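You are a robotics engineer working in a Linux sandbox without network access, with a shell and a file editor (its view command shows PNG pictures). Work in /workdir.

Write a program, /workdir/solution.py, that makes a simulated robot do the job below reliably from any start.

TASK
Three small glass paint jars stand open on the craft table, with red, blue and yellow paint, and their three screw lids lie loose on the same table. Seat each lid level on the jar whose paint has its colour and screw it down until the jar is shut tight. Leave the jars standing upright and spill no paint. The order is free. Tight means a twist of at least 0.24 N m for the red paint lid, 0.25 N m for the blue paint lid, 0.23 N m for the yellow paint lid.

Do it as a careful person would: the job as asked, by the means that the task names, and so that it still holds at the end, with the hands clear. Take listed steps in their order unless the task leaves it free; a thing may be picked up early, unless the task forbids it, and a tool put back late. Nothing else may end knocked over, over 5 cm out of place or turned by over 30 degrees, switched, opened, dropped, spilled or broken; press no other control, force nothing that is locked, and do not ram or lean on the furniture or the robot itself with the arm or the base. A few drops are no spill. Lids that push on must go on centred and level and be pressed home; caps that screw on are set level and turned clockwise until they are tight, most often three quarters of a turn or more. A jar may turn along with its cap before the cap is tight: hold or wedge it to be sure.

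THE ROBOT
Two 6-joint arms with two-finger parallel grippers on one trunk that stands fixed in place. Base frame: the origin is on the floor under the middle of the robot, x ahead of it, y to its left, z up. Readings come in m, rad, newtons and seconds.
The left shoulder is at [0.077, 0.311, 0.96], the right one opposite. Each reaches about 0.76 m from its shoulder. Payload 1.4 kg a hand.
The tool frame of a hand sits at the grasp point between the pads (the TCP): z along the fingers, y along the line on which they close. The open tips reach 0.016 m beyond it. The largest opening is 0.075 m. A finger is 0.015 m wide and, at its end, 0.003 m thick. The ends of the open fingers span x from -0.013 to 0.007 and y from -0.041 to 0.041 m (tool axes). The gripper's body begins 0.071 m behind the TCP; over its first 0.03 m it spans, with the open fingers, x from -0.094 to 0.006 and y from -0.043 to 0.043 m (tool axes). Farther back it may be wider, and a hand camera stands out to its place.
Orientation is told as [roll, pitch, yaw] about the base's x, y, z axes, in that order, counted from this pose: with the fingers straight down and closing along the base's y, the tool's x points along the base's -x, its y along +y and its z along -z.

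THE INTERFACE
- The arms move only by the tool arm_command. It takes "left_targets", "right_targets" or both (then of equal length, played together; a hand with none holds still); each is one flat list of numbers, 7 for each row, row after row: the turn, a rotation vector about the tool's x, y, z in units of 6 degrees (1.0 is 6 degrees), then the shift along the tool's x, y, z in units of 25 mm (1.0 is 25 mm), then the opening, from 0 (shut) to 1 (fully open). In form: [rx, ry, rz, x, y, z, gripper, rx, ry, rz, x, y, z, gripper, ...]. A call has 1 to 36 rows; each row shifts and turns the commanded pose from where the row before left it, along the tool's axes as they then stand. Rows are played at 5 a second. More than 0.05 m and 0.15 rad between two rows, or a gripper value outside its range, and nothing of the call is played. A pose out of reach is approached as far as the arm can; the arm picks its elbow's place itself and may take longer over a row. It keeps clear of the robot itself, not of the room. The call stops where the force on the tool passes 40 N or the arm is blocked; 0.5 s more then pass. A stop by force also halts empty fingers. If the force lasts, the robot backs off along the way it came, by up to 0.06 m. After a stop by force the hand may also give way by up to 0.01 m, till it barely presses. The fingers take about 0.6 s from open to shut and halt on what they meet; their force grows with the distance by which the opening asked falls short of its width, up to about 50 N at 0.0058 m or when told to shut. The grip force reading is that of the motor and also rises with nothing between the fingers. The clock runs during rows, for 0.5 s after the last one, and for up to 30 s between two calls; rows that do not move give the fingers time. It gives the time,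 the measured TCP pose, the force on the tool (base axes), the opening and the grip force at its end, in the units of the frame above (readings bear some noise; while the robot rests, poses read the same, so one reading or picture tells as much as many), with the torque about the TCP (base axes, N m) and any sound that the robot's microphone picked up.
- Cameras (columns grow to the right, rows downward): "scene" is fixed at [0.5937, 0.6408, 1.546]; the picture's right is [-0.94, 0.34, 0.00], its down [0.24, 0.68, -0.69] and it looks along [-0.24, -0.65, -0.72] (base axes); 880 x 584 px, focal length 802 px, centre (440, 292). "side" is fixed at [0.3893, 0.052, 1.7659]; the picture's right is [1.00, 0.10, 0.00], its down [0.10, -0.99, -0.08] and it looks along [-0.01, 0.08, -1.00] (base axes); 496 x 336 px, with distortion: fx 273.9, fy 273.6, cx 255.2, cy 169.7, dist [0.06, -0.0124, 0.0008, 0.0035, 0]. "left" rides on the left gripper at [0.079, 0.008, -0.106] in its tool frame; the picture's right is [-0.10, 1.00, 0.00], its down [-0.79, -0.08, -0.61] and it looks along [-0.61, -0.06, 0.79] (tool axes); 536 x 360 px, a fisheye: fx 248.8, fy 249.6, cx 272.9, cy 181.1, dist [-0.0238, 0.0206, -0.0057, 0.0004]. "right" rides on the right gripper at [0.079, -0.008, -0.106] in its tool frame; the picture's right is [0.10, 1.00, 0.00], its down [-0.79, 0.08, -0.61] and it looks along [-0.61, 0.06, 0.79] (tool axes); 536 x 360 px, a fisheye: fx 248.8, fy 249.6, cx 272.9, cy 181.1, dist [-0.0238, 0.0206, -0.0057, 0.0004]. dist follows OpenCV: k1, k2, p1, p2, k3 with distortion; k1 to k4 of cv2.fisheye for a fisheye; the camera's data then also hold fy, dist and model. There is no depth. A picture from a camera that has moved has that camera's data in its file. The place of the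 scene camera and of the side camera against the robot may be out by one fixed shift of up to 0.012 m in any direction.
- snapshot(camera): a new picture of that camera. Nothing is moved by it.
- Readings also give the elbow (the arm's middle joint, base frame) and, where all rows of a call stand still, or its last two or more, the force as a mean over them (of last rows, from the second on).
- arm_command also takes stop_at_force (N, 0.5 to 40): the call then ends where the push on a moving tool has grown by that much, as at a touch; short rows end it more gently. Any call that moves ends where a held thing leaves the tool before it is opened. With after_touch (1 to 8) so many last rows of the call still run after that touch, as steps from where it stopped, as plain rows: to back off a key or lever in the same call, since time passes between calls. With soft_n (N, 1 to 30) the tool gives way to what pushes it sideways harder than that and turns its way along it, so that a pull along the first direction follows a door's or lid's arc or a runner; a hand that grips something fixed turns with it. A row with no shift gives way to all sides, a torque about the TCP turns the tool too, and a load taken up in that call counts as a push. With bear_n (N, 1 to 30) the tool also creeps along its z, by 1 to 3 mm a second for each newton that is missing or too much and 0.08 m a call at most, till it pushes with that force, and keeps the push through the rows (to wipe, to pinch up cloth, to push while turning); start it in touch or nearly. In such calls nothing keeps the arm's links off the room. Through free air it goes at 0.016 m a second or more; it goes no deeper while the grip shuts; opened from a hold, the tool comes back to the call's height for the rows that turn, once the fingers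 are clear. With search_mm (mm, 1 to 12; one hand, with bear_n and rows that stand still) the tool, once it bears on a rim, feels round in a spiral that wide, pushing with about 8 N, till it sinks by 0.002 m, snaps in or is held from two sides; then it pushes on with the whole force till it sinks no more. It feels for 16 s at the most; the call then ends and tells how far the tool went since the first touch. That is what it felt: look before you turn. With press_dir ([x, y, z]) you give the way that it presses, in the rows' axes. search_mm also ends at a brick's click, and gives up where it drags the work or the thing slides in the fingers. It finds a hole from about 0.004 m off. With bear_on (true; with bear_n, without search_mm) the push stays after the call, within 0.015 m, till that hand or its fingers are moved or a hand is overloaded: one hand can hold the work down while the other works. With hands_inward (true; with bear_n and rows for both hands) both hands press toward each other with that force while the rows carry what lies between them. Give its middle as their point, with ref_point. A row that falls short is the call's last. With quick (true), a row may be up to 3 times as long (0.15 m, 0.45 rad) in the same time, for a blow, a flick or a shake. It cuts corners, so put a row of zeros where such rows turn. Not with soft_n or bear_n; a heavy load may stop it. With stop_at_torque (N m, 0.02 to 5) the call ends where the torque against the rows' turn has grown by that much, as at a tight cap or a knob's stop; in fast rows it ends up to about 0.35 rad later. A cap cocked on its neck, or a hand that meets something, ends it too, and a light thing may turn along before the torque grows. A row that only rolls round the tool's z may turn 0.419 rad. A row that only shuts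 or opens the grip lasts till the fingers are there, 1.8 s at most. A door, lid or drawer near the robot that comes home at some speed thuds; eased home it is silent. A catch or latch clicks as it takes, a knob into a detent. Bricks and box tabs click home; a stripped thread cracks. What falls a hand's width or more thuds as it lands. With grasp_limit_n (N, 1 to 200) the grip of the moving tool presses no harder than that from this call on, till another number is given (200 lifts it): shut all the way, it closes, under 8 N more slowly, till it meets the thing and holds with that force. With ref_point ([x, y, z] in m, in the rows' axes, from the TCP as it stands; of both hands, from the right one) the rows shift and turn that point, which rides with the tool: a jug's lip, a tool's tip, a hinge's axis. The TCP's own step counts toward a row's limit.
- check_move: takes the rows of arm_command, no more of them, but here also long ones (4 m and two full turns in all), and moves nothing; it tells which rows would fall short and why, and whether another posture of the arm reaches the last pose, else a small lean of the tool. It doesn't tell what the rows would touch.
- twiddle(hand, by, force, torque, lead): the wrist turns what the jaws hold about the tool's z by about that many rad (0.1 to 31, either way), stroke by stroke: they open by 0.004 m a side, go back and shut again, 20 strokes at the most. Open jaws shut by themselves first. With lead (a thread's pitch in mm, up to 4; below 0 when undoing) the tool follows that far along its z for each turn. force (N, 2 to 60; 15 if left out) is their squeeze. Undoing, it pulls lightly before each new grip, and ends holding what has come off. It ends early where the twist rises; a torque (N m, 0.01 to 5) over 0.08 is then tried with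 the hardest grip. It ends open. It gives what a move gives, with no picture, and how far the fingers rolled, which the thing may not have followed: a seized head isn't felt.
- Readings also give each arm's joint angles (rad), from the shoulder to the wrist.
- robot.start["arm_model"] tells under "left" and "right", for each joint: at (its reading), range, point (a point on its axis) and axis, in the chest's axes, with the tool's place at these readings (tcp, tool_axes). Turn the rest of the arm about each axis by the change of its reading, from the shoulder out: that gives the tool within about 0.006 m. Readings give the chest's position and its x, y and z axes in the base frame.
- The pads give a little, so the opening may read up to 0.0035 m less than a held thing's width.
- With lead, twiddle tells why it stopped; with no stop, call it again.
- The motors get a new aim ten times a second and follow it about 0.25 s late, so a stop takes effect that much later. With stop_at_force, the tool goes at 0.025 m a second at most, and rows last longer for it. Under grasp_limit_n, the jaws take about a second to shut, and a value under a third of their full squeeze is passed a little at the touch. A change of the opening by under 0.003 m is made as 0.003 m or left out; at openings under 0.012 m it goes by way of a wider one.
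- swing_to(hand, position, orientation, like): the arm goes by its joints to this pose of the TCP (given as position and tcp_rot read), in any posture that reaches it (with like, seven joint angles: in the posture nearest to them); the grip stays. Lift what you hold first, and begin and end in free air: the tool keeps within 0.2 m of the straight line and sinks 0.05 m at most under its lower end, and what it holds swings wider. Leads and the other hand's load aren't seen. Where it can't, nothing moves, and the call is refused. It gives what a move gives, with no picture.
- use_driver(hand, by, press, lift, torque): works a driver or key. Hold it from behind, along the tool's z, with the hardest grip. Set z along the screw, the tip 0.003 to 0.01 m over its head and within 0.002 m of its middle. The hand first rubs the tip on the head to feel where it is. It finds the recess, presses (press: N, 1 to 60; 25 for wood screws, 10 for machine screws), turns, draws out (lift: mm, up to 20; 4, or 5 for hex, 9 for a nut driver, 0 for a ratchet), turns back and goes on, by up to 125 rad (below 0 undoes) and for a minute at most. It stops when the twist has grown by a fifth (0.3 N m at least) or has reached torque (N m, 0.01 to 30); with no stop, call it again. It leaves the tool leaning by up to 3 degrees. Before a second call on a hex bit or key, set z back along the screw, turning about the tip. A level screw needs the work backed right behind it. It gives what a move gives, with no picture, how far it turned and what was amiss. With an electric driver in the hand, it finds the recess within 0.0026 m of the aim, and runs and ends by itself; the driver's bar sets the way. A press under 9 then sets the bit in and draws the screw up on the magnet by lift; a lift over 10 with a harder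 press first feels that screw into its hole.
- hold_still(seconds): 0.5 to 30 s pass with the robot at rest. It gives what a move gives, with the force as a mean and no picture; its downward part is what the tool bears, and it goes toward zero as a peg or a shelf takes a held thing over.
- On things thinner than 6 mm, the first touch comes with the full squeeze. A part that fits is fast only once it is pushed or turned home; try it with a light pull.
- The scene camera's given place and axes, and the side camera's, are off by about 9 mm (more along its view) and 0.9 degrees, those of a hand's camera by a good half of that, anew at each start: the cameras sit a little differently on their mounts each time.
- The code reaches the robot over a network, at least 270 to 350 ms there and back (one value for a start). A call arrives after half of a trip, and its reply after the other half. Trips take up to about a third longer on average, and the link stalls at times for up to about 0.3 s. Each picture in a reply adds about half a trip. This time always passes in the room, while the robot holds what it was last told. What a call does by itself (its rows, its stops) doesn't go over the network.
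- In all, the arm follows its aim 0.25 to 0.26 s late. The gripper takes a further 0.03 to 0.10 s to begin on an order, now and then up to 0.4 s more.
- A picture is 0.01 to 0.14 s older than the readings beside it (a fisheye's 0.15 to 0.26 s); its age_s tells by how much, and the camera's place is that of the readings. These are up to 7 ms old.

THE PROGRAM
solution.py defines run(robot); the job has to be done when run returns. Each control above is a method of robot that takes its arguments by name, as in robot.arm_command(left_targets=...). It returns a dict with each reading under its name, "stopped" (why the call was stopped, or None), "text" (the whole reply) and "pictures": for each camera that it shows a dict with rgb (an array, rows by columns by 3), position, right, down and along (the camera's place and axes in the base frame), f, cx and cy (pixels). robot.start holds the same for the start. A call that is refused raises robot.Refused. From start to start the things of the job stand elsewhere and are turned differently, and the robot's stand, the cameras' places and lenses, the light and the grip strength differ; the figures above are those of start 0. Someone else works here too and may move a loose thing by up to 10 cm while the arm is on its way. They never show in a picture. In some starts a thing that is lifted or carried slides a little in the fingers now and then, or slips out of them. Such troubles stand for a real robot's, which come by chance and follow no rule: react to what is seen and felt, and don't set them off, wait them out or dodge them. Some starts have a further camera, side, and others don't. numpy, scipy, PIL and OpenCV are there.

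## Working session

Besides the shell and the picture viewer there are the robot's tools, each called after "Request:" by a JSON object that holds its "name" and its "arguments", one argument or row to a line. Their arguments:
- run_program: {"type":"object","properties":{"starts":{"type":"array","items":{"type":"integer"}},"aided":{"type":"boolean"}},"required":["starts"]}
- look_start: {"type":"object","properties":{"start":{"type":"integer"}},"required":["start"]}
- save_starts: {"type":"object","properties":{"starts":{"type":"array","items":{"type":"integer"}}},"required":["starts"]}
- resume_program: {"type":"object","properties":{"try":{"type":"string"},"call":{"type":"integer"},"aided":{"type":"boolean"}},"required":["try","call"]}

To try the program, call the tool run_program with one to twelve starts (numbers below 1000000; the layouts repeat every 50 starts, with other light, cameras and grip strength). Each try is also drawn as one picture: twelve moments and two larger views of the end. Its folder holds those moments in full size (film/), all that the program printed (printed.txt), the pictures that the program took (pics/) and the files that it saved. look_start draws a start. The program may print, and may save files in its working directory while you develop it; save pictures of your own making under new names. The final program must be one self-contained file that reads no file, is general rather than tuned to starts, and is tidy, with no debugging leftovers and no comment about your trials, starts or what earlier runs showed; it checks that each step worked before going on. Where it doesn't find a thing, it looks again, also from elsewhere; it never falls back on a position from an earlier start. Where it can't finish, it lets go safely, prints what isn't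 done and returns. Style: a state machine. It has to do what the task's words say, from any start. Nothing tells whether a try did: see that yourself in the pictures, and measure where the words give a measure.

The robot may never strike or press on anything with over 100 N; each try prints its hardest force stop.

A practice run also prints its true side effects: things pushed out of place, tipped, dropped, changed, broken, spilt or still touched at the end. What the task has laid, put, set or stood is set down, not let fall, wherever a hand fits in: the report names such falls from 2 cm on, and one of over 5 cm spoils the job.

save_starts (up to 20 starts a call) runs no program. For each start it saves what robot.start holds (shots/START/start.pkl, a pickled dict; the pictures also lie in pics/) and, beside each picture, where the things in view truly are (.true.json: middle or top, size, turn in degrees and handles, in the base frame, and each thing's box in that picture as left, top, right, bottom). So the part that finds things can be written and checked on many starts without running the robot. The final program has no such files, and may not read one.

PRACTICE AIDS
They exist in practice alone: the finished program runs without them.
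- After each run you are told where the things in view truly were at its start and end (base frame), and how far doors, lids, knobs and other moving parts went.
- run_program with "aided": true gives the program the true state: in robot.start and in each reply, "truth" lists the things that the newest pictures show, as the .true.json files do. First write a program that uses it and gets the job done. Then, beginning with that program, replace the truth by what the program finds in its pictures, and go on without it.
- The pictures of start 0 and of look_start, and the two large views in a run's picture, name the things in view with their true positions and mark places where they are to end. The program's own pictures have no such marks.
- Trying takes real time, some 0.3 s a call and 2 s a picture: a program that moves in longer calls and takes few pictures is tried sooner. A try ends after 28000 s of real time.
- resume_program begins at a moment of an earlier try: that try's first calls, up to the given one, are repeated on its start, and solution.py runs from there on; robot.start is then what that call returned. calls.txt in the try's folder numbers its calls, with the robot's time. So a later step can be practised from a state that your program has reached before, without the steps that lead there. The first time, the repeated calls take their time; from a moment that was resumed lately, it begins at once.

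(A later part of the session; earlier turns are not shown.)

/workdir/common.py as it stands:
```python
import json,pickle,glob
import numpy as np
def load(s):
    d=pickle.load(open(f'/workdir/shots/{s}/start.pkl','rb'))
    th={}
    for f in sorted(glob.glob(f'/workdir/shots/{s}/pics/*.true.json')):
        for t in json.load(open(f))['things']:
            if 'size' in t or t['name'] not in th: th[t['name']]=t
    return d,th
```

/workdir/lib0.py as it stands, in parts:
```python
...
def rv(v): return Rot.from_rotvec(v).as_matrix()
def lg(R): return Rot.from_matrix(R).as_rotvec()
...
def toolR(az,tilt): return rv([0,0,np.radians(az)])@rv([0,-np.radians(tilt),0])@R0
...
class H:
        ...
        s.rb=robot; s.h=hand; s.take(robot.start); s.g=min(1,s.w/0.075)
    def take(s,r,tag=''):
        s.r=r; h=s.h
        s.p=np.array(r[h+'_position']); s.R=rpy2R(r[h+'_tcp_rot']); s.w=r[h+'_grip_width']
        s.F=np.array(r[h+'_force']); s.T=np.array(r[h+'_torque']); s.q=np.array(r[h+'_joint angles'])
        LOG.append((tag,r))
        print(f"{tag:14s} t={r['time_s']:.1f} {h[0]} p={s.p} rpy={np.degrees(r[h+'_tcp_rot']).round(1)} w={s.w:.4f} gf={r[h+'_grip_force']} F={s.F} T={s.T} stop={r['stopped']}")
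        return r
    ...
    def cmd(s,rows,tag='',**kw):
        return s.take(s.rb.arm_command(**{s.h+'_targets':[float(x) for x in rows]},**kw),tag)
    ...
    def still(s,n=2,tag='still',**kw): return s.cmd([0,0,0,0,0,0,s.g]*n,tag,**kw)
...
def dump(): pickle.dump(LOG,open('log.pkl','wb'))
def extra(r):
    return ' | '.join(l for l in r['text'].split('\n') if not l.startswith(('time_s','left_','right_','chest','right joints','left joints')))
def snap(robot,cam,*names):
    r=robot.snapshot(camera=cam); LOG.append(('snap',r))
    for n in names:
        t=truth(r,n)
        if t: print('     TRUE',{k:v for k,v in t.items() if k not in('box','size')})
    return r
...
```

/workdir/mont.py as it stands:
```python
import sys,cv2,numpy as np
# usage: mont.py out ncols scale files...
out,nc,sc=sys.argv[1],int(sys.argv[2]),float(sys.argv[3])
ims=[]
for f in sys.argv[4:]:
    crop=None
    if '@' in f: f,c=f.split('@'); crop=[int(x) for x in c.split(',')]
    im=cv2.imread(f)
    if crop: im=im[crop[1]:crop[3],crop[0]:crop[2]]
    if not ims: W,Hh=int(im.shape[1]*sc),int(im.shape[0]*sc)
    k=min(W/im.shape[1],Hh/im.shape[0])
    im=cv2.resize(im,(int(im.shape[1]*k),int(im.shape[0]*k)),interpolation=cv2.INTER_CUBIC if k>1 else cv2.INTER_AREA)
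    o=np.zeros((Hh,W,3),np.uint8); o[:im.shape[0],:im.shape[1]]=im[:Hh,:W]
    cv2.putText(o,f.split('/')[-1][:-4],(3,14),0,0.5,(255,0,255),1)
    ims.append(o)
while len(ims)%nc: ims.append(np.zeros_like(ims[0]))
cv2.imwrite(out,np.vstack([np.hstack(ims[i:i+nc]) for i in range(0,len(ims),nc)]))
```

```bash
cd /workdir; grep -v '^$' runs/004_start0/printed.txt | head -48 | cut -c1-190 | sed "s/'name': //; s/ paint//"; ls runs/004_start0/pics | grep png | tr '\n' ' '
```

```text
               t=0.0 r p=[ 0.2503 -0.105   1.0163] rpy=[0.4 0.2 0.3] w=0.0749 gf=0.0 F=[-0.2 -0.1 -0.8] T=[ 0.03 -0.01 -0.01] stop=None
go             t=3.9 r p=[ 0.5087 -0.2093  0.8711] rpy=[ 0.  -0.1 -0.2] w=0.0749 gf=0.1 F=[-12.4  -1.7  -1.1] T=[ 0.01 -0.05 -0.08] stop=None
settle         t=5.6 r p=[ 0.5124 -0.2087  0.7944] rpy=[ 0.1 -0.6 -0.2] w=0.0749 gf=0.0 F=[-0.6  0.1  1.1] T=[-0.04  0.05 -0.04] stop=None
settle         t=6.7 r p=[ 0.5112 -0.209   0.7924] rpy=[ 0.  -0.4  0.2] w=0.0749 gf=0.1 F=[-0.9  0.5  1.5] T=[-0.01 -0.03 -0.05] stop=None
settle         t=7.7 r p=[ 0.5105 -0.2103  0.7906] rpy=[0. 0. 0.] w=0.0749 gf=0.1 F=[-3.7 -0.1 -0.4] T=[ 0.   -0.01 -0.05] stop=None
bear           t=11.2 r p=[ 0.5098 -0.2104  0.7768] rpy=[-0.1  0.1  0. ] w=0.0749 gf=0.1 F=[0.8 0.9 4.7] T=[-0.17  0.01 -0.02] stop=None
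up             t=12.9 r p=[ 0.5098 -0.2103  0.7769] rpy=[-0.1  0.1  0. ] w=0.0749 gf=0.0 F=[-2.  -0.3  3.2] T=[-0.13 -0.03 -0.04] stop=None
grip           t=14.8 r p=[ 0.5093 -0.2137  0.7766] rpy=[-0.8  0.2  0.1] w=0.0427 gf=50.2 F=[4.7 1.4 3.3] T=[-0.15  0.07  0.  ] stop=None
     TRUE {'yellow lid', 'centre': [0.51, -0.214, 0.768], 'yaw': -90.0, 'tilt': 0, 'foot_top_z': [0.76, 0.775]}
lift           t=17.3 r p=[ 0.5066 -0.2133  0.8592] rpy=[0.2 1.2 0. ] w=0.0427 gf=49.5 F=[11.8  2.4  1. ] T=[-0.07  0.06 -0.05] stop=None
     TRUE {'yellow lid', 'centre': [0.507, -0.211, 0.85], 'yaw': -90.0, 'tilt': 2, 'foot_top_z': [0.841, 0.858]}
go             t=19.9 r p=[ 0.4048 -0.1588  0.8735] rpy=[ 0.5 -0.1  0.1] w=0.0427 gf=49.9 F=[ 7.8  1.7 -0.6] T=[-0.06  0.05 -0.05] stop=None
     TRUE {'yellow lid', 'centre': [0.405, -0.157, 0.864], 'yaw': -90.0, 'tilt': 1, 'foot_top_z': [0.856, 0.872]}
go             t=21.6 r p=[ 0.4054 -0.1573  0.8601] rpy=[ 0.7 -1.1  0.2] w=0.0427 gf=50.0 F=[ 0.5 -0.3  1.8] T=[0.01 0.03 0.04] stop=None
     TRUE {'yellow lid', 'centre': [0.406, -0.157, 0.852], 'yaw': -90.0, 'tilt': 2, 'foot_top_z': [0.843, 0.86]}
go             t=23.2 r p=[ 0.4006 -0.157   0.8505] rpy=[-0.4  0.7 -0.1] w=0.0427 gf=49.3 F=[-2.3 -1.1  0.7] T=[ 0.04 -0.01  0.05] stop=None
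     TRUE {'yellow lid', 'centre': [0.401, -0.157, 0.842], 'yaw': -90.0, 'tilt': 1, 'foot_top_z': [0.834, 0.85]}
go             t=24.8 r p=[ 0.403  -0.1557  0.8486] rpy=[-0.1 -0.1  0.1] w=0.0427 gf=49.9 F=[2.3 0.5 1.1] T=[0.03 0.06 0.03] stop=None
     TRUE {'yellow lid', 'centre': [0.403, -0.155, 0.84], 'yaw': -90.0, 'tilt': 1, 'foot_top_z': [0.832, 0.848]}
     TRUE {'yellow jar', 'centre': [0.403, -0.156, 0.794], 'yaw': -85.0, 'tilt': 0, 'foot_top_z': [0.76, 0.828]}
bear           t=29.1 r p=[ 0.4041 -0.1551  0.844 ] rpy=[ 0.1 -0.6  0.1] w=0.0427 gf=50.4 F=[3.8 1.1 7.6] T=[-0.05  0.05  0.02] stop=None
     TRUE {'yellow lid', 'centre': [0.404, -0.155, 0.836], 'yaw': -90.0, 'tilt': 1, 'foot_top_z': [0.828, 0.844]}
     TRUE {'yellow jar', 'centre': [0.403, -0.156, 0.794], 'yaw': -85.0, 'tilt': 0, 'foot_top_z': [0.76, 0.828]}
turn           t=31.8 r p=[ 0.4062 -0.158   0.8434] rpy=[  0.2  -1.3 -26.5] w=0.0427 gf=50.5 F=[-1.1 -3.2  7.4] T=[0.06 0.03 0.14] stop=None
     TRUE {'yellow lid', 'centre': [0.408, -0.159, 0.836], 'yaw': -117.0, 'tilt': 2, 'foot_top_z': [0.828, 0.844]}
     TRUE {'yellow jar', 'centre': [0.403, -0.156, 0.794], 'yaw': -85.0, 'tilt': 0, 'foot_top_z': [0.76, 0.828]}
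turn           t=33.9 r p=[ 0.4057 -0.1609  0.8429] rpy=[  0.5  -1.1 -53.7] w=0.0427 gf=50.6 F=[ 2.9 -2.  10.4] T=[-0.02  0.21  0.14] stop=None
     TRUE {'yellow lid', 'centre': [0.408, -0.164, 0.836], 'yaw': -144.0, 'tilt': 2, 'foot_top_z': [0.828, 0.844]}
     TRUE {'yellow jar', 'centre': [0.403, -0.156, 0.794], 'yaw': -86.0, 'tilt': 0, 'foot_top_z': [0.76, 0.828]}
turn           t=35.9 r p=[ 0.3993 -0.1625  0.8418] rpy=[ -0.8  -0.8 -80.3] w=0.0427 gf=49.8 F=[-1.4 -3.7 10.8] T=[0.01 0.09 0.13] stop=None
     TRUE {'yellow lid', 'centre': [0.401, -0.167, 0.835], 'yaw': -170.0, 'tilt': 1, 'foot_top_z': [0.827, 0.843]}
     TRUE {'yellow jar', 'centre': [0.399, -0.156, 0.794], 'yaw': -104.0, 'tilt': 0, 'foot_top_z': [0.76, 0.828]}
grip           t=38.0 r p=[ 0.4059 -0.1576  0.8294] rpy=[  0.9  -0.5 -81. ] w=0.0566 gf=0.1 F=[1.3 0.5 2.6] T=[-0.08  0.06 -0.04] stop=None
back           t=40.6 r p=[ 0.4023 -0.157   0.8257] rpy=[-0.1 -0.2 -0.5] w=0.0566 gf=0.1 F=[-7.7 -2.6 -0.2] T=[-0.06 -0.09 -0.05] stop=None
grip           t=42.4 r p=[ 0.4032 -0.156   0.8269] rpy=[-0.4 -0.4 -0.3] w=0.0386 gf=46.7 F=[-0.8 -0.9  0.8] T=[ 0.02  0.01 -0.06] stop=None
turn           t=43.9 r p=[ 0.4052 -0.158   0.8263] rpy=[ -0.2  -1.  -26.4] w=0.0384 gf=45.7 F=[6.1 0.7 5.9] T=[-0.12  0.13  0.1 ] stop=None
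     TRUE {'yellow lid', 'centre': [0.406, -0.27, 0.767], 'yaw': -167.0, 'tilt': 180, 'foot_top_z': [0.76, 0.775]}
     TRUE {'yellow jar', 'centre': [0.403, -0.156, 0.794], 'yaw': -132.0, 'tilt': 1, 'foot_top_z': [0.76, 0.828]}
turn           t=45.8 r p=[ 0.4061 -0.1615  0.8256] rpy=[  0.   -1.4 -53.6] w=0.0384 gf=45.7 F=[ 3.1 -0.5  8.7] T=[-0.15  0.13  0.13] stop=None
     TRUE {'yellow lid', 'centre': [0.406, -0.27, 0.767], 'yaw': -167.0, 'tilt': 180, 'foot_top_z': [0.76, 0.775]}
     TRUE {'yellow jar', 'centre': [0.406, -0.161, 0.794], 'yaw': -160.0, 'tilt': 0, 'foot_top_z': [0.76, 0.828]}
turn           t=47.8 r p=[ 0.404  -0.1636  0.8251] rpy=[  0.2  -1.4 -80.6] w=0.0384 gf=45.6 F=[ 3.1 -1.2 11.2] T=[-0.2   0.22  0.16] stop=None
     TRUE {'yellow lid', 'centre': [0.406, -0.27, 0.767], 'yaw': -167.0, 'tilt': 180, 'foot_top_z': [0.76, 0.775]}
     TRUE {'yellow jar', 'centre': [0.406, -0.164, 0.794], 'yaw': 173.0, 'tilt': 0, 'foot_top_z': [0.76, 0.828]}
twiddle        t=105.5 r p=[ 0.4047 -0.1659  0.8056] rpy=[  -0.2    0.  -102.1] w=0.0509 gf=27.9 F=[-0.2  0.8  1.2] T=[-0.14 -0.03  0.01] stop=the arm has no room for the strokes
fingers rolled: 0.052 | strokes: 3 | stopped: the arm has no room for the strokes
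     TRUE {'yellow lid', 'centre': [0.406, -0.27, 0.767], 'yaw': -167.0, 'tilt': 180, 'foot_top_z': [0.76, 0.775]}
     TRUE {'yellow jar', 'centre': [0.407, -0.165, 0.794], 'yaw': 173.0, 'tilt': 0, 'foot_top_z': [0.76, 0.828]}
000_left.png 000_right.png 000_scene.png 000_side.png 006_right.png 009_right.png 012_right.png 015_right.png 017_right.png 019_right.png 022_right.png 024_right.png 025_scene.png 027_right.png 028_scene.png 030_right.png 032_right.png 035_right.png 041_right.png 043_right.png 046_right.png 047_scene.png 050_right.png 053_right.png 056_right.png 057_scene.png 
```

```bash
cd /workdir; P=runs/004_start0/pics; python3 mont.py v/a.png 3 2.5 $P/009_right.png@166,70,366,250 $P/012_right.png@166,70,366,250 $P/017_right.png@166,70,366,250 $P/027_right.png@166,70,366,250 $P/041_right.png@166,70,366,250 $P/028_scene.png@310,200,410,290 $P/047_scene.png@280,170,420,296 $P/057_scene.png@280,170,420,296 $P/046_right.png
```

```text
(no output)
```

View /workdir/v/a.png

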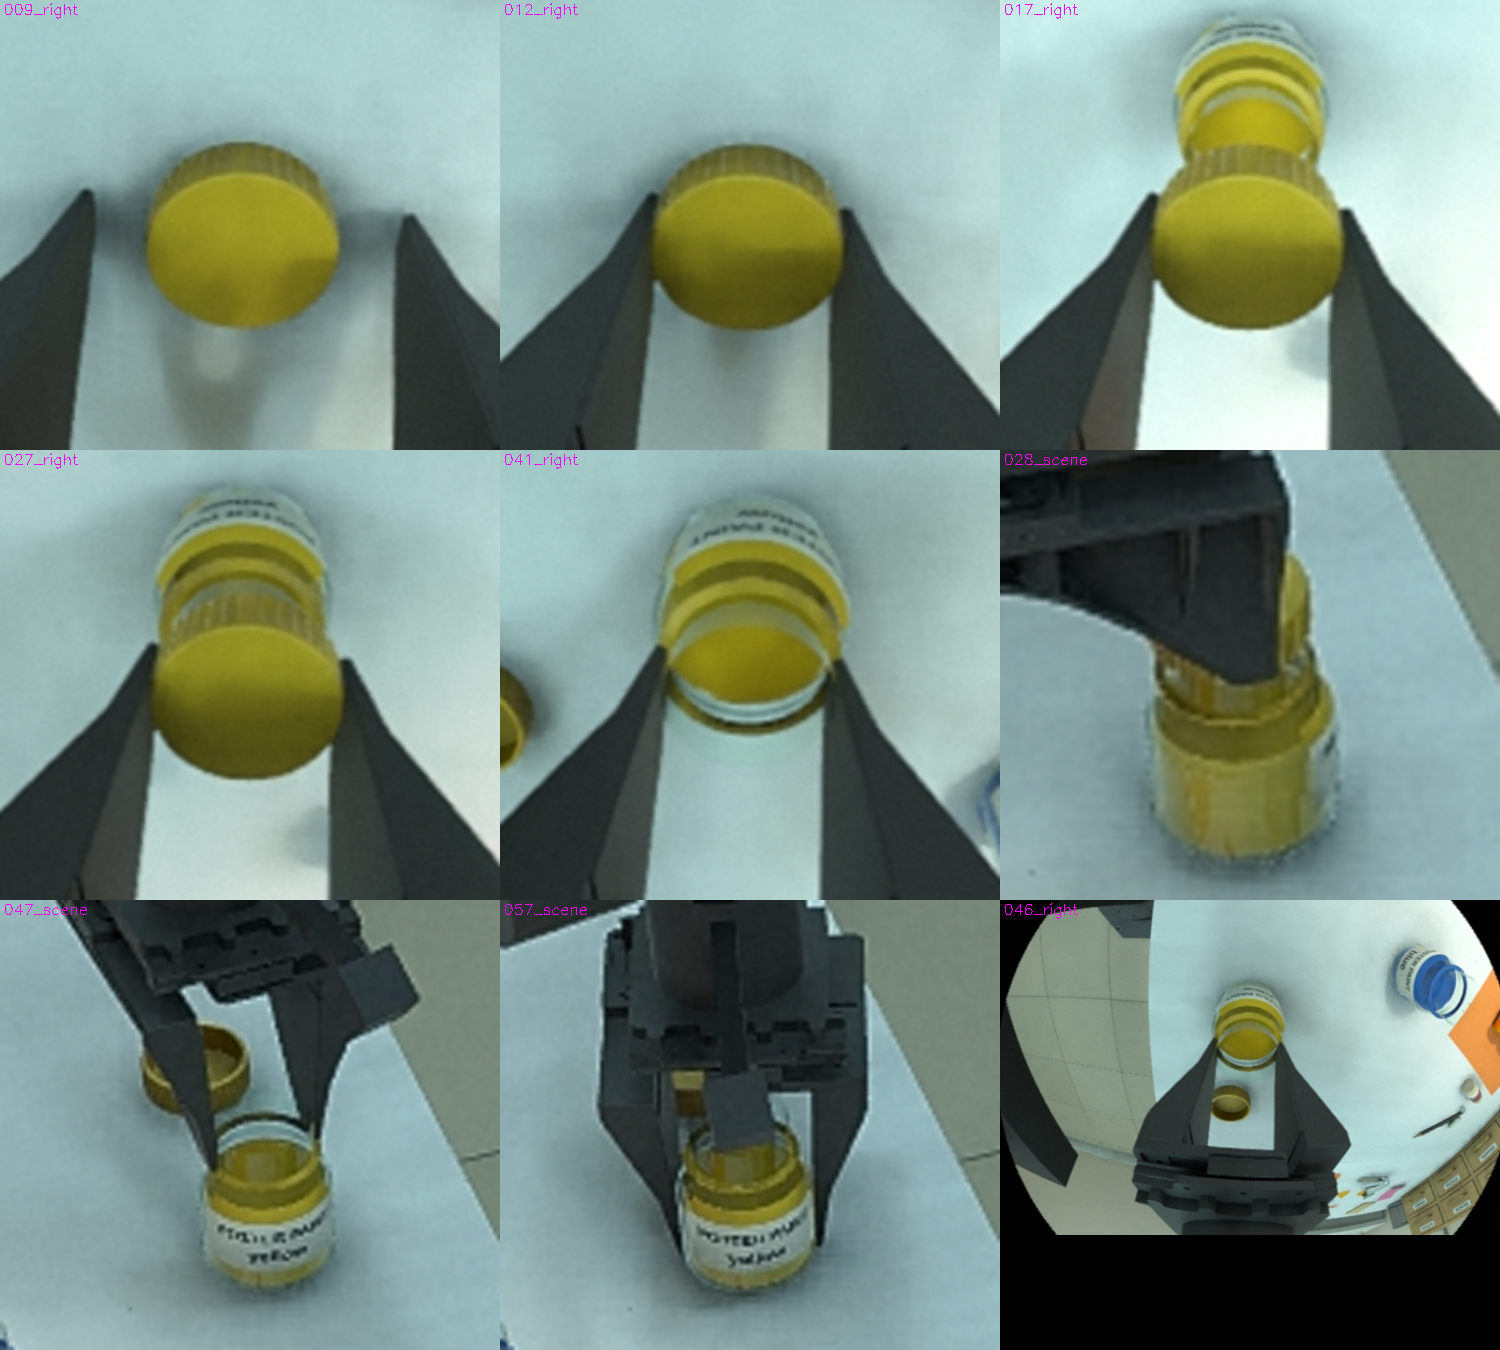

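```bash
cd /workdir; sed -n 17,24p runs/004_start0/calls.txt; cat > e3.py <<'E'
def run(robot):
    h=H(robot,'right'); h.g=0; L,J='yellow paint lid','yellow paint jar'
    r=h.still(8,'search',bear_n=8,search_mm=5); print(extra(r))
    snap(robot,'right',L,J); snap(robot,'scene')
    for i in range(4):
        r=h.cmd([0,0,1.5,0,0,0,0]*2,'turn',bear_n=5); print(extra(r))
        snap(robot,'right',L,J)
    dump()
E
sed -i "s/^    def take(s,r,tag=''):/    def take(s,r,tag=''):\n        if s.h+'_position' not in r: r=s.rb.hold_still(seconds=0.5)/" lib0.py
sed -i "s/print('     TRUE',{k:v for k,v in t.items() if k not in('box','size')})/print('     TRUE',n[-3:],t['centre'],'yaw',t['yaw'],'tilt',t['tilt'],t['foot_top_z'],{k:v for k,v in t.items() if k not in('box','size','name','centre','yaw','tilt','foot_top_z')} or '')/" lib0.py
cat lib0.py e3.py > solution.py
```

```text
17 23.2 s arm_command
18 23.6 s snapshot
19 24.8 s arm_command
20 25.1 s snapshot
21 25.7 s snapshot
22 29.1 s arm_command
23 29.6 s snapshot
24 30.1 s snapshot
```

Request:
{"name": "resume_program", "arguments": {
  "try": "004_start0",
  "call": 19,
  "aided": true
}}

```text
start 0: the program ran to its end; ended at 51 s after 11 calls; force stops 0; side effects: paint yellow is still touched; paint yellow/cap is still touched; picture: runs/005_start0/film.png
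truly, at the start (base frame, m): red paint jar middle [0.559, 0.23, 0.794], turned -33.0 degrees; blue paint jar middle [0.539, -0.087, 0.794], turned -106.0 degrees; yellow paint jar middle [0.403, -0.156, 0.794], turned -85.0 degrees; blue paint lid middle [0.46, 0.02, 0.767], turned -90.0 degrees; yellow paint lid middle [0.51, -0.21, 0.767], turned -90.0 degrees; red paint lid middle [0.47, 0.17, 0.767], turned -90.0 degrees
truly, at the end (base frame, m): red paint jar middle [0.559, 0.23, 0.794], turned -33.0 degrees; blue paint jar middle [0.539, -0.087, 0.794], turned -106.0 degrees; yellow paint jar middle [0.387, -0.152, 0.794], turned -151.0 degrees; yellow paint lid middle [0.39, -0.153, 0.835], turned -161.0 degrees; blue paint lid middle [0.46, 0.02, 0.767], turned -90.0 degrees; red paint lid middle [0.47, 0.17, 0.767], turned -90.0 degrees; small paper ring middle [0.741, -0.067, 0.781], its own corners [[0.747, -0.095, 0.762], [0.734, -0.093, 0.76], [0.739, -0.039, 0.76], [0.752, -0.04, 0.762]], 34% lying open; glue bottle middle [0.786, -0.199, 0.772], turned -107.0 degrees; paper beak middle [0.635, -0.465, 0.761], its own corners [[0.624, -0.451, 0.761], [0.631, -0.482, 0.761], [0.646, -0.479, 0.761], [0.639, -0.448, 0.761]], 100% lying open; large paper ring middle [0.794, -0.07, 0.786], its own corners [[0.799, -0.099, 0.762], [0.786, -0.098, 0.76], [0.792, -0.041, 0.76], [0.806, -0.043, 0.762]], 33% lying open; pencil middle [0.779, -0.288, 0.764], turned 128.0 degrees; orange paper sheet middle [0.8, -0.067, 0.76], its own corners [[0.688, 0.071, 0.76], [0.637, -0.132, 0.76], [0.912, -0.206, 0.76], [0.961, 0.001, 0.76]], 100% lying open; clear cap middle [0.812, -0.244, 0.766], turned -110.0 degrees; glue nozzle middle [0.827, -0.212, 0.772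], turned -107.0 degrees
truly, parts that move: stapler top turns from -9 (shut) to -140 (open) degrees: -8.9 at the start, -8.9 to -8.9 on the way, -8.9 at the end
               t=24.8 r p=[ 0.4031 -0.1559  0.8487] rpy=[-0.1 -0.1  0.1] w=0.0427 gf=50.3 F=[3.8 0.7 1.4] T=[0.03 0.04 0.01] stop=None
search         t=42.8 r p=[ 0.4028 -0.1518  0.8439] rpy=[-1.8 -0.9  0.2] w=0.0427 gf=50.7 F=[-3.  -3.4  9.4] T=[-0.12  0.13  0.07] stop=None
the right tool went since the first touch: [-0.001, 0.0023, -0.0003]
     TRUE lid [0.403, -0.153, 0.835] yaw -90.0 tilt 1 [0.827, 0.844] 
     TRUE jar [0.402, -0.156, 0.794] yaw -85.0 tilt 1 [0.76, 0.829] 
turn           t=45.2 r p=[ 0.4003 -0.1528  0.8435] rpy=[ -2.1  -0.8 -16.9] w=0.0427 gf=49.8 F=[ 3.1 -2.3  9.8] T=[-0.13  0.07  0.12] stop=None

     TRUE lid [0.401, -0.154, 0.835] yaw -107.0 tilt 1 [0.827, 0.843] 
     TRUE jar [0.399, -0.157, 0.794] yaw -100.0 tilt 1 [0.76, 0.829] 
turn           t=47.1 r p=[ 0.3967 -0.1529  0.8432] rpy=[ -2.4  -0.6 -35.1] w=0.0427 gf=50.2 F=[ 5.3 -0.5 10.4] T=[-0.21  0.13  0.13] stop=None

     TRUE lid [0.398, -0.156, 0.835] yaw -125.0 tilt 1 [0.827, 0.843] 
     TRUE jar [0.395, -0.157, 0.794] yaw -117.0 tilt 1 [0.76, 0.828] 
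turn           t=48.9 r p=[ 0.3926 -0.1515  0.8428] rpy=[ -2.5  -0.8 -53.1] w=0.0427 gf=50.1 F=[ 3.9 -1.  10.1] T=[-0.1   0.2   0.08] stop=None

     TRUE lid [0.394, -0.155, 0.835] yaw -143.0 tilt 2 [0.827, 0.843] 
     TRUE jar [0.391, -0.155, 0.794] yaw -134.0 tilt 1 [0.76, 0.828] 
turn           t=50.7 r p=[ 0.3895 -0.1492  0.842 ] rpy=[ -3.   -0.6 -71.2] w=0.0427 gf=50.1 F=[ 0.  -1.9  8.8] T=[-0.11  0.14  0.04] stop=None

     TRUE lid [0.39, -0.153, 0.835] yaw -161.0 tilt 2 [0.826, 0.844] 
     TRUE jar [0.387, -0.152, 0.794] yaw -151.0 tilt 0 [0.76, 0.828]
```

```bash
cd /workdir; cat > e4.py <<'E'
def run(robot):
    import io,contextlib
    rng=np.random.default_rng(1); D=[]
    for hand,c in (('right',[0.42,-0.15,0.93]),('left',[0.5,0.15,0.93])):
        h=H(robot,hand); cp,cR=h.p.copy(),h.R.copy()
        def send(poses,tag):
            nonlocal cp,cR
            rows=[]
            for p,R in poses:
                rows+=list(lg(cR.T@R)/np.radians(6))+list(cR.T@(p-cp)/0.025)+[1.0]; cp,cR=p,R
            with contextlib.redirect_stdout(io.StringIO()): h.cmd(rows,tag)
            D.append((hand,tag,cp.copy(),cR.copy(),h.p.copy(),h.R.copy(),h.q.copy(),h.F.copy(),h.T.copy()))
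        def line(p,R,n):
            w=lg(R@cR.T); return [(cp+(p-cp)*(i+1)/n,rv(w*(i+1)/n)@cR) for i in range(n)]
        send([(cp,cR)],'zero')
        p0,Rb=cp.copy(),cR.copy()
        c=np.array(c); R=toolR(0,15)
        send(line(c,R,16),'far')
        for i in range(24):
            k=[0.003,0.01,0.03][i%3]
            send(line(c+rng.normal(size=3)*k,rv(rng.normal(size=3)*k*2)@R,4),'rand')
        for i in range(8):
            send(line(c+rng.normal(size=3)*0.02,rv(rng.normal(size=3)*0.04)@R,4),'rand')
            d=rng.normal(size=3); d=np.array([1,1,1.])*[(1,1,1),(1,-1,1),(-1,1,1),(-1,-1,1)][i%4]/1.7
            P=line(c,R,3)
            for j,a in enumerate((0.010,-0.008,0.006,-0.0045,0.003,-0.002,0.001,0)):
                P+=[(c+a*d,rv(a*2*d[::-1])@R)]*(1+i//4)
            send(P,'dither')
        send(line(p0,Rb,16),'far')
    pickle.dump((D,robot.start['arm_model']),open('D.pkl','wb'))
E
cat lib0.py e4.py > solution.py
```

```text
(no output)
```

Request:
{"name": "run_program", "arguments": {
  "starts": [0,1,2]
}}

```text
start 0: the program ran to its end; ended at 189 s after 86 calls; force stops 0; side effects: none; picture: runs/006_start0/film.png
truly, at the start (base frame, m): red paint jar middle [0.559, 0.23, 0.794], turned -33.0 degrees; blue paint jar middle [0.539, -0.087, 0.794], turned -106.0 degrees; yellow paint jar middle [0.403, -0.156, 0.794], turned -85.0 degrees; blue paint lid middle [0.46, 0.02, 0.767], turned -90.0 degrees; yellow paint lid middle [0.51, -0.21, 0.767], turned -90.0 degrees; red paint lid middle [0.47, 0.17, 0.767], turned -90.0 degrees
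truly, at the end (base frame, m): red paint jar middle [0.559, 0.23, 0.794], turned -33.0 degrees; blue paint jar middle [0.539, -0.087, 0.794], turned -106.0 degrees; yellow paint jar middle [0.403, -0.156, 0.794], turned -85.0 degrees; blue paint lid middle [0.46, 0.02, 0.767], turned -90.0 degrees; yellow paint lid middle [0.51, -0.21, 0.767], turned -90.0 degrees; red paint lid middle [0.47, 0.17, 0.767], turned -90.0 degrees
truly, parts that move: stapler top turns from -9 (shut) to -140 (open) degrees: -8.9 at the start, -8.9 to -8.9 on the way, -8.9 at the end
               t=0.0 r p=[ 0.2503 -0.105   1.0163] rpy=[0.4 0.2 0.3] w=0.0749 gf=0.0 F=[-0.2 -0.1 -0.8] T=[ 0.03 -0.01 -0.01] stop=None
               t=0.0 l p=[0.2655 0.4624 1.0039] rpy=[ 0.8 -0.1  0.2] w=0.0749 gf=0.0 F=[ 0.2 -0.3 -0.3] T=[ 0.01  0.01 -0.02] stop=None

start 1: the program ran to its end; ended at 187 s after 86 calls; force stops 0; side effects: none; picture: runs/006_start1/film.png
truly, at the start (base frame, m): red paint jar middle [0.494, 0.091, 0.794], turned -89.0 degrees; blue paint jar middle [0.469, -0.138, 0.794], turned -14.0 degrees; yellow paint jar middle [0.383, -0.226, 0.794], turned -4.0 degrees; yellow paint lid middle [0.46, -0.26, 0.767], turned -90.0 degrees; blue paint lid middle [0.41, -0.03, 0.767], turned -90.0 degrees; red paint lid middle [0.42, 0.12, 0.767], turned -90.0 degrees; small paper ring middle [0.691, -0.117, 0.781], its own corners [[0.697, -0.145, 0.762], [0.684, -0.143, 0.76], [0.689, -0.089, 0.76], [0.702, -0.09, 0.762]], 34% lying open
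truly, at the end (base frame, m): red paint jar middle [0.494, 0.091, 0.794], turned -89.0 degrees; blue paint jar middle [0.469, -0.138, 0.794], turned -14.0 degrees; yellow paint jar middle [0.383, -0.226, 0.794], turned -4.0 degrees; yellow paint lid middle [0.46, -0.26, 0.767], turned -90.0 degrees; blue paint lid middle [0.41, -0.03, 0.767], turned -90.0 degrees; red paint lid middle [0.42, 0.12, 0.767], turned -90.0 degrees; small paper ring middle [0.691, -0.117, 0.781], its own corners [[0.697, -0.145, 0.762], [0.684, -0.143, 0.76], [0.689, -0.089, 0.76], [0.702, -0.09, 0.762]], 34% lying open
               t=0.0 r p=[ 0.3298 -0.2158  0.9843] rpy=[ 0.3  0.  -0.1] w=0.0750 gf=0.2 F=[-0.5  0.4  0.3] T=[ 0.02 -0.02 -0.02] stop=None
               t=0.0 l p=[0.2894 0.4248 0.9822] rpy=[ 0.5 -0.2  0.2] w=0.0750 gf=0.0 F=[ 0.9 -0.8 -0.4] T=[0.03 0.02 0.02] stop=None

start 2: the program ran to its end; ended at 187 s after 86 calls; force stops 0; side effects: none; picture: runs/006_start2/film.png
truly, at the start (base frame, m): red paint jar middle [0.515, 0.202, 0.794], turned 137.0 degrees; blue paint jar middle [0.474, 0.033, 0.794], turned 91.0 degrees; yellow paint jar middle [0.407, -0.115, 0.794], turned -173.0 degrees; yellow paint lid middle [0.46, -0.21, 0.767], turned -90.0 degrees; blue paint lid middle [0.41, 0.02, 0.767], turned -90.0 degrees; red paint lid middle [0.42, 0.17, 0.767], turned -90.0 degrees; small paper ring middle [0.691, -0.067, 0.781], its own corners [[0.697, -0.095, 0.762], [0.684, -0.093, 0.76], [0.689, -0.039, 0.76], [0.702, -0.04, 0.762]], 34% lying open
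truly, at the end (base frame, m): red paint jar middle [0.515, 0.202, 0.794], turned 137.0 degrees; blue paint jar middle [0.474, 0.033, 0.794], turned 91.0 degrees; yellow paint jar middle [0.407, -0.115, 0.794], turned -173.0 degrees; yellow paint lid middle [0.46, -0.21, 0.767], turned -90.0 degrees; blue paint lid middle [0.41, 0.02, 0.767], turned -90.0 degrees; red paint lid middle [0.42, 0.17, 0.767], turned -90.0 degrees; small paper ring middle [0.691, -0.067, 0.781], its own corners [[0.697, -0.095, 0.762], [0.684, -0.093, 0.76], [0.689, -0.039, 0.76], [0.702, -0.04, 0.762]], 34% lying open
truly, parts that move: stapler top turns from -9 (shut) to -140 (open) degrees: -8.9 at the start, -8.9 to -8.9 on the way, -8.9 at the end
               t=0.0 r p=[ 0.3004 -0.1426  0.9844] rpy=[0.5 0.1 0.2] w=0.0750 gf=0.1 F=[-0.9 -0.8  0.6] T=[0.03 0.03 0.  ] stop=None
               t=0.0 l p=[0.2544 0.4756 1.0044] rpy=[0.8 0.1 0.2] w=0.0750 gf=0.1 F=[ 0.9 -0.2 -1.1] T=[0.   0.02 0.04] stop=None
```

```bash
cd /workdir; cat > an4.py <<'E'
from common import *; from kin import *
np.set_printoptions(precision=1,suppress=True,linewidth=170)
for s in (0,1):
  D,_=pickle.load(open(f'runs/006_start{s}/D.pkl','rb')); st,_=load(s)
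  for hand in ('right','left')[:2-s]:
    A=Arm(st,hand); prev=None; E=[];S=[]
    print(s,hand)
    for h,tag,cp,cR,p,R,q,F,T in D:
        if h!=hand: continue
        qc,_=A.ik(cp,cR,q); qm,_=A.ik(p,R,q)
        _,_,P,X=A.fk(qm,True); J=np.vstack([np.cross(X,p-P).T,X.T])
        tau=J.T@np.r_[F,T]
        if prev is not None:
            if tag!='rand' or (s==0 and hand=='right' and len(E)<14): print(f'{tag:6s}','err mm',(p-cp)*1e3,'deg',np.degrees(Rot.from_matrix(R@cR.T).as_rotvec()),'dqc',((qc-prev)[A.idx]*1e3).round(),'e mrad',((qc-qm)[A.idx]*1e3).round(),'tau',tau*10)
            if tag=='rand': E.append((qc-qm)[A.idx]*1e3); S.append((qc-prev)[A.idx]*1e3)
        prev=qc
    E=np.array(E);S=np.array(S)
    print(' pos',np.array([E[S[:,i]>30,i].mean() for i in range(6)]),'sd',np.array([E[S[:,i]>30,i].std() for i in range(6)]),' neg',np.array([E[S[:,i]<-30,i].mean() for i in range(6)]))
E
python3 an4.py
```

```text
0 right
far    err mm [-3.8  1.4  1.3] deg [ 0.4  0.3 -0.1] dqc [-295.  262.   -5. -497.  107. -302.] e mrad [-4. 10. -9. -4.  7. -8.] tau [ 0.5 -2.6  7.7  9.6 -0.6 -0.3]
rand   err mm [-1.5  0.3  0.7] deg [ 0.6 -0.1 -0. ] dqc [  7.  15. -25.  19.   6.   3.] e mrad [  1.  10. -12.   7.   8.  -1.] tau [ 1.4  5.6 14.8 10.6 -0.8 -0.7]
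rand   err mm [ 0.6  0.2 -3.3] deg [-0.3  0.6  0.1] dqc [ 10. -28.  30. -11. -10.   4.] e mrad [ -0. -15.   8.  -5.  -1.   1.] tau [-2.  -2.6 -8.8 -6.8  0.6  0.6]
rand   err mm [-0.   0.5 -1.8] deg [-0.7  0.5  0.6] dqc [ -22.  -72.  172. -108.  -26.   14.] e mrad [ -5. -13.  11.  -9.  -6.   7.] tau [  1.1  -3.  -21.8 -17.6  -0.2   1.4]
rand   err mm [-1.8  0.5  1.3] deg [ 0.6 -0.2 -0.3] dqc [   5.   83. -174.  107.   27.  -26.] e mrad [  1.  13. -14.   8.   7.  -7.] tau [-1.7  3.8 17.1 13.7  0.4 -0.9]
rand   err mm [-0.6  2.6 -1.9] deg [ 0.2  0.5 -0.2] dqc [ -16. -114.  161.  -49.    4.  -16.] e mrad [ -4. -10.   6.  -4.   5.  -8.] tau [  4.8  -3.3 -15.  -11.2  -3.1   2.1]
rand   err mm [-2.   0.5  2.3] deg [-0.1 -0.2 -0.3] dqc [-160.  331. -436.   98. -179. -156.] e mrad [ -3.  13. -11.   2.  -5.  -7.] tau [ 2.6 12.2 27.  20.  -0.4 -0. ]
rand   err mm [-0.2 -0.3 -3.8] deg [0.1 0.5 0.3] dqc [ 167. -235.  299.  -70.  178.  173.] e mrad [ 3. -8. -3.  4.  6.  6.] tau [ -1.  -11.  -28.  -19.3   0.1   0.7]
rand   err mm [-1.7  1.5 -2.1] deg [-0.1  0.5  0.2] dqc [-14.   4.   0.   2.  -6.  -6.] e mrad [-5. -5. -1. -2.  1. -1.] tau [ 2.6  5.2  2.7 -0.9 -1.3  0.9]
rand   err mm [-0.5  0.1  2.4] deg [ 0.5 -0.3  0.2] dqc [  76.  191. -328.  207.   48.   88.] e mrad [ 2. 11. -8.  6.  7.  4.] tau [-4.3  8.7 22.1 17.2  1.1 -2.6]
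rand   err mm [ 0.7  0.7 -2.9] deg [-0.5  0.6 -0.2] dqc [ -62. -178.  295. -194.  -42.  -84.] e mrad [ -3. -18.  15. -11.  -6.  -5.] tau [  4.2  -7.5 -22.6 -16.9  -1.8   2.5]
rand   err mm [ 1.2 -0.7  4.7] deg [ 0.4 -0.4  0.1] dqc [ 23.  27.  11. -16.  23.  26.] e mrad [ 4.  8.  6. -5.  4.  5.] tau [-0.4  2.4  6.7  5.3 -0.3 -0.6]
rand   err mm [-1.9 -2.6  1.5] deg [-0.2 -0.1 -0. ] dqc [ 12. 131. -37. -43. -57.  34.] e mrad [  2.  12. -13.   1.  -4.   2.] tau [-2.  14.1 32.6 22.6  1.7 -1.8]
rand   err mm [ 0.9  3.1 -3. ] deg [ 0.4  0.3 -0. ] dqc [ -20. -164.   42.   54.   33.  -37.] e mrad [ -3. -12.   5.   5.   7.  -5.] tau [ 1.3 -0.3 -8.  -8.1 -0.9  1.2]
rand   err mm [-0.2  2.5 -3.7] deg [0.3 0.8 0.1] dqc [-11. -34.  22. -15.  14.   0.] e mrad [ -2. -14.   6.  -3.   9.  -3.] tau [  1.4  -6.  -14.   -9.4  -0.7   0.5]
dither err mm [-0.6 -0.6 -1.2] deg [0.  0.2 0. ] dqc [ 38. -31.  27.  -1.  17. -13.] e mrad [ 1. -1. -3.  1.  2.  1.] tau [-1.7  1.8 -6.  -6.6  0.9  0.1]
dither err mm [ 0.3 -0.5  1.4] deg [ 0.1 -0.3 -0.1] dqc [ -18.   58.   51. -146.  -63.  -92.] e mrad [ 1.  6. -3.  3. -0. -0.] tau [ 3.5 -0.5  5.2  5.  -1.4 -0.3]
dither err mm [ 0.7  0.5 -2.1] deg [ 0.  -0.   0.1] dqc [   1.  -17.   81. -127.   56.   -3.] e mrad [-1. -4. -3.  7.  0.  1.] tau [  2.1  -4.5 -10.4  -6.7  -0.3  -0. ]
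dither err mm [-0.4  0.8 -2.1] deg [ 0.1  0.2 -0.1] dqc [ -17.  -62.  105. -103.  -56.  -29.] e mrad [-1. -3. -3.  4.  3. -3.] tau [-2.6 -0.9 -6.1 -5.4  0.8  0.6]
dither err mm [-0.9 -0.7 -3.1] deg [0.1 0.4 0.1] dqc [ 53. -42. -20.  70. 118. -22.] e mrad [ 3. -2. -9.  6.  5.  4.] tau [ 3.1  7.6  8.2  2.9 -1.1 -0. ]
dither err mm [-0.9 -0.2 -0.4] deg [ 0. -0.  0.] dqc [ 24. 118. -76.  76.   3.  26.] e mrad [-0.  4. -7.  3. -0. -0.] tau [-2.3  6.  12.3  7.8  0.9 -0.5]
dither err mm [0.3 0.1 1. ] deg [ 0.3 -0.2  0.1] dqc [ 89.  63.  50. -41.  88.  83.] e mrad [ 2.  4. -2.  4.  5.  2.] tau [-0.  -0.6  2.3  2.5 -0.1 -0.1]
dither err mm [-1.5  0.2 -2.4] deg [-0.   0.3  0.1] dqc [ 82. -84.  94.  27.  28.  67.] e mrad [-1. -1. -8.  3.  2.  0.] tau [ 0.4  2.9  2.  -0.   0.2 -0. ]
far    err mm [ 0.6 -2.4 -4. ] deg [-0.6  0.2  0.1] dqc [ 295. -262.    5.  497. -107.  302.] e mrad [  4.  -3. -13.   6.  -6.   6.] tau [ 2.2  7.8 15.7  6.5  0.9 -1.5]
 pos [ 1.9 12.3  6.2  7.5  7.5  5.5] sd [1.4 1.2 5.2 2.9 1.7 2.4]  neg [ -3.6 -12.6 -13.1  -4.6  -5.4  -4.8]
0 left
far    err mm [-1.3  0.5  2.7] deg [-0.2 -0.2 -0.3] dqc [ 900.  629. -605. -263.   73.  886.] e mrad [  1.  13. -12.   5.   4.   6.] tau [ -4.1  -8.  -15.9 -12.4   1.1  -0.1]
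dither err mm [-1.2  0.8 -3.1] deg [0.2 0.2 0.1] dqc [ 50. -34.   0.  34.   3.   2.] e mrad [ -0.   2. -15.   8.  -3.  -1.] tau [-2.3 -5.4 -7.6 -4.8  0.4  0.5]
dither err mm [-0.4  0.6 -1. ] deg [ 0.1  0.1 -0.1] dqc [108. -69. -14.  44.  71. 150.] e mrad [ 0.  0. -5.  2. -0.  3.] tau [ 2.7  1.1 -3.8 -4.9 -0.9  0.7]
dither err mm [-0.3 -0.2 -1. ] deg [ 0.2 -0.2 -0.2] dqc [ -9.  55. -82.   3. -67. -34.] e mrad [ -2.   4. -11.   9.  -3.   3.] tau [ 0.  -1.1 -3.1 -2.7 -0.2  0.3]
dither err mm [-1.2  0.6 -3.3] deg [ 0.2  0.4 -0.1] dqc [  32. -154.  212.  -92.   -8.   39.] e mrad [  0.  -1. -10.   4.  -0.   2.] tau [ 0.1 10.3 13.8  8.7 -0.4 -0.5]
dither err mm [-1.4  0.8 -4.2] deg [ 0.2  0.1 -0.2] dqc [  -5.   43. -146.  148.  -40.   29.] e mrad [ -0.   6. -27.  18.  -1.   4.] tau [-0.4 -0.5 -0.9 -0.6  0.   0. ]
dither err mm [-1.3  0.4 -4.9] deg [ 0.3  0.3 -0. ] dqc [ 25.   9.  10.  16. -25. 128.] e mrad [ -1.   1. -20.  13.  -3.   0.] tau [ 1.2  7.8 11.6  7.9 -0.4 -0.2]
dither err mm [-0.6  0.6 -2.5] deg [ 0.3 -0.  -0.2] dqc [  43.  110. -111.  -23.   46.   28.] e mrad [ -1.   3. -15.  11.  -4.   4.] tau [-4.7  5.3  5.7  3.1  2.  -0.5]
dither err mm [-1.1  1.6 -4.3] deg [ 0.3  0.4 -0.1] dqc [  4. -37.  33.  14. -46.   4.] e mrad [  2.  -1. -15.   8.  -2.   4.] tau [-1.   0.5 -3.4 -4.4  0.4  0.4]
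far    err mm [ 0.7 -1.5 -4.1] deg [-0.3  0.2  0.2] dqc [-900. -629.  605.  263.  -73. -886.] e mrad [ -4.  -4. -13.  10.   2.  -7.] tau [ 1.   2.5  2.6 -0.4 -1.4  0.9]
 pos [ 3.2 13.8  2.7  9.6  3.7  5.6] sd [0.5 4.2 5.  7.5 2.2 2.7]  neg [ -3.4 -13.8 -14.7  -2.6  -7.   -4. ]
1 right
far    err mm [-3.  -1.9  0.9] deg [ 0.1  0.7 -0.1] dqc [ 136.  194.  -52. -383.  105.  122.] e mrad [  4.   5.  -2. -12.   7.   1.] tau [-4.8  7.6 17.9 12.5  1.8 -1.6]
dither err mm [-0.7 -1.7 -2.2] deg [-0.2  0.2 -0.1] dqc [ 38. -31.  27.  -1.  17. -13.] e mrad [ 2. -1. -8.  3. -2.  2.] tau [-0.1 -1.1 -0.8 -0.   0.1  0.1]
dither err mm [-0.8 -0.6  1.5] deg [-0.1 -0.4  0.2] dqc [ -18.   58.   51. -146.  -63.  -92.] e mrad [-1. 10. -9.  5. -4.  3.] tau [-2.7 -1.2  4.7  5.3  1.5 -0.3]
dither err mm [-1.3 -0.2 -3.1] deg [-0.   0.4  0.3] dqc [   1.  -17.   81. -127.   56.   -3.] e mrad [ 0. -2. -9.  5.  4.  5.] tau [-2.5  2.5  4.7  2.8  1.  -0.3]
dither err mm [-1.1 -0.4 -2.2] deg [0.  0.1 0. ] dqc [ -17.  -62.  105. -103.  -56.  -29.] e mrad [  0.   2. -11.   8.   1.   0.] tau [-0.1  0.7  3.7  2.8 -0.2 -0. ]
dither err mm [-1.  -1.7 -2. ] deg [-0.1  0.1 -0. ] dqc [ 54. -42. -20.  70. 118. -22.] e mrad [  3.   3. -12.   7.  -1.   2.] tau [-1.4  3.5  8.1  5.4  0.7 -0.6]
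dither err mm [-0.3  0.2  0.4] deg [ 0.1 -0.3  0. ] dqc [ 24. 118. -76.  76.   3.  26.] e mrad [-1.  6. -7.  7. -0. -0.] tau [ 2.3  2.1  1.2  0.2 -1.   0.1]
dither err mm [-0.8 -0.1 -1.5] deg [0.1 0.1 0.1] dqc [ 89.  63.  50. -41.  88.  83.] e mrad [ 1.  2. -8.  6.  3.  2.] tau [ 0.6  1.3 -2.2 -2.8 -0.1  0.1]
dither err mm [-0.9  0.1 -1.3] deg [-0.   0.3  0.2] dqc [ 82. -83.  94.  27.  28.  68.] e mrad [-0. -3. -1. -1.  3.  3.] tau [-0.2  6.   6.1  2.1  0.4 -0.2]
far    err mm [ 1.5  0.4 -4. ] deg [-0.3  0.2 -0.2] dqc [-136. -194.   52.  383. -105. -122.] e mrad [ -2. -10.  -4.  10.  -5.  -5.] tau [ 2.8 -1.7 -9.6 -7.4 -1.5  1.4]
 pos [ 5.5 13.6  6.1  6.1  7.5  5.8] sd [1.8 1.7 5.2 2.9 1.9 2.4]  neg [ -2.6 -13.1 -11.9  -6.   -6.3  -1.8]
```

```bash
cd /workdir; python3 -c "
from common import *; from kin import *
np.set_printoptions(precision=2,suppress=True,linewidth=160)
d,_=load(0); A=Arm(d,'right')
for tilt in (60,70,80,90):
    out=[]
    for az in (0,-15,-30,-45,-60):
        ok=[r for r in np.arange(0.25,0.8,0.01) if A.ik(np.array([0.06+r,-0.3,0.785]),toolR(np.radians(az),np.radians(tilt)),[0,0.8,0,1.5,-0.5,1.57,0])[1]<1e-3]
        out.append((az,round(float(min(ok)),2),round(float(max(ok)),2)) if ok else None)
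    print(tilt,out)
for x,y,hd in ((0.36,0.0,30),(0.36,0.1,35),(0.41,0.0,25),(0.46,0.05,25),(0.46,0.1,30)):
    q,e=A.ik(np.array([x,y,0.785]),toolR(np.radians(hd),np.radians(75)),[0,0.8,0,1.5,-0.5,1.57,0]); print(x,y,hd,q,round(e,4),'wrist',A.fk(q,True)[2][3])
"
python3 - <<'E'
import sys; sys.path.insert(0,'/workdir')
from common import *
import cv2
ims=[]
for s in (0,1,10,18):
    d,th=load(s); p=d['pictures']['side']; im=cv2.resize(p['rgb'],None,fx=1.5,fy=1.5)
    def pr(P):
        v=np.array(P)-p['position']; c=np.array([v@p['right'],v@p['down'],v@p['along']])
        u=cv2.projectPoints(c[None],np.zeros(3),np.zeros(3),np.array([[p['f'],0,p['cx']],[0,p['fy'],p['cy']],[0,0,1]]),np.array(p['dist']))[0].ravel()
        return tuple(int(1.5*a) for a in u)
    for x in (0.3,0.4,0.5,0.6,0.7):
        for y in np.arange(-0.5,0.51,0.1): cv2.circle(im,pr([x,y,0.76]),2,(255,0,255) if abs(y)>.01 else (0,255,0),-1)
    ims.append(im)
cv2.imwrite('/workdir/v/a.png',np.vstack([np.hstack(ims[:2]),np.hstack(ims[2:])])[:,:,::-1])
E
```

```text
60 [(0, 0.29, 0.72), (-15, 0.29, 0.71), (-30, 0.26, 0.7), (-45, 0.25, 0.67), (-60, 0.25, 0.62)]
70 [(0, 0.39, 0.74), (-15, 0.37, 0.73), (-30, 0.3, 0.72), (-45, 0.25, 0.69), (-60, 0.25, 0.64)]
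80 [(0, 0.49, 0.75), (-15, 0.47, 0.75), (-30, 0.43, 0.73), (-45, 0.25, 0.7), (-60, 0.27, 0.65)]
90 [(0, 0.57, 0.76), (-15, 0.56, 0.75), (-30, 0.54, 0.73), (-45, 0.51, 0.7), (-60, 0.46, 0.66)]
0.36 0.0 30 [ 0.92  0.8   0.    2.57 -1.52  1.96  0.11] 0.0 wrist [ 0.19 -0.13  0.89]
0.36 0.1 35 [ 1.06  0.85  0.    2.24 -1.24  2.    0.12] 0.0 wrist [ 0.2  -0.05  0.89]
0.41 0.0 25 [ 0.83  0.82  0.    2.42 -1.38  1.95  0.11] 0.0 wrist [ 0.23 -0.12  0.89]
0.46 0.05 25 [ 0.83  0.89  0.    2.11 -1.15  1.95  0.11] 0.0 wrist [ 0.28 -0.07  0.89]
0.46 0.1 30 [ 0.88  0.95  0.    1.95 -1.05  1.91  0.1 ] 0.0 wrist [ 0.29 -0.03  0.89]
```

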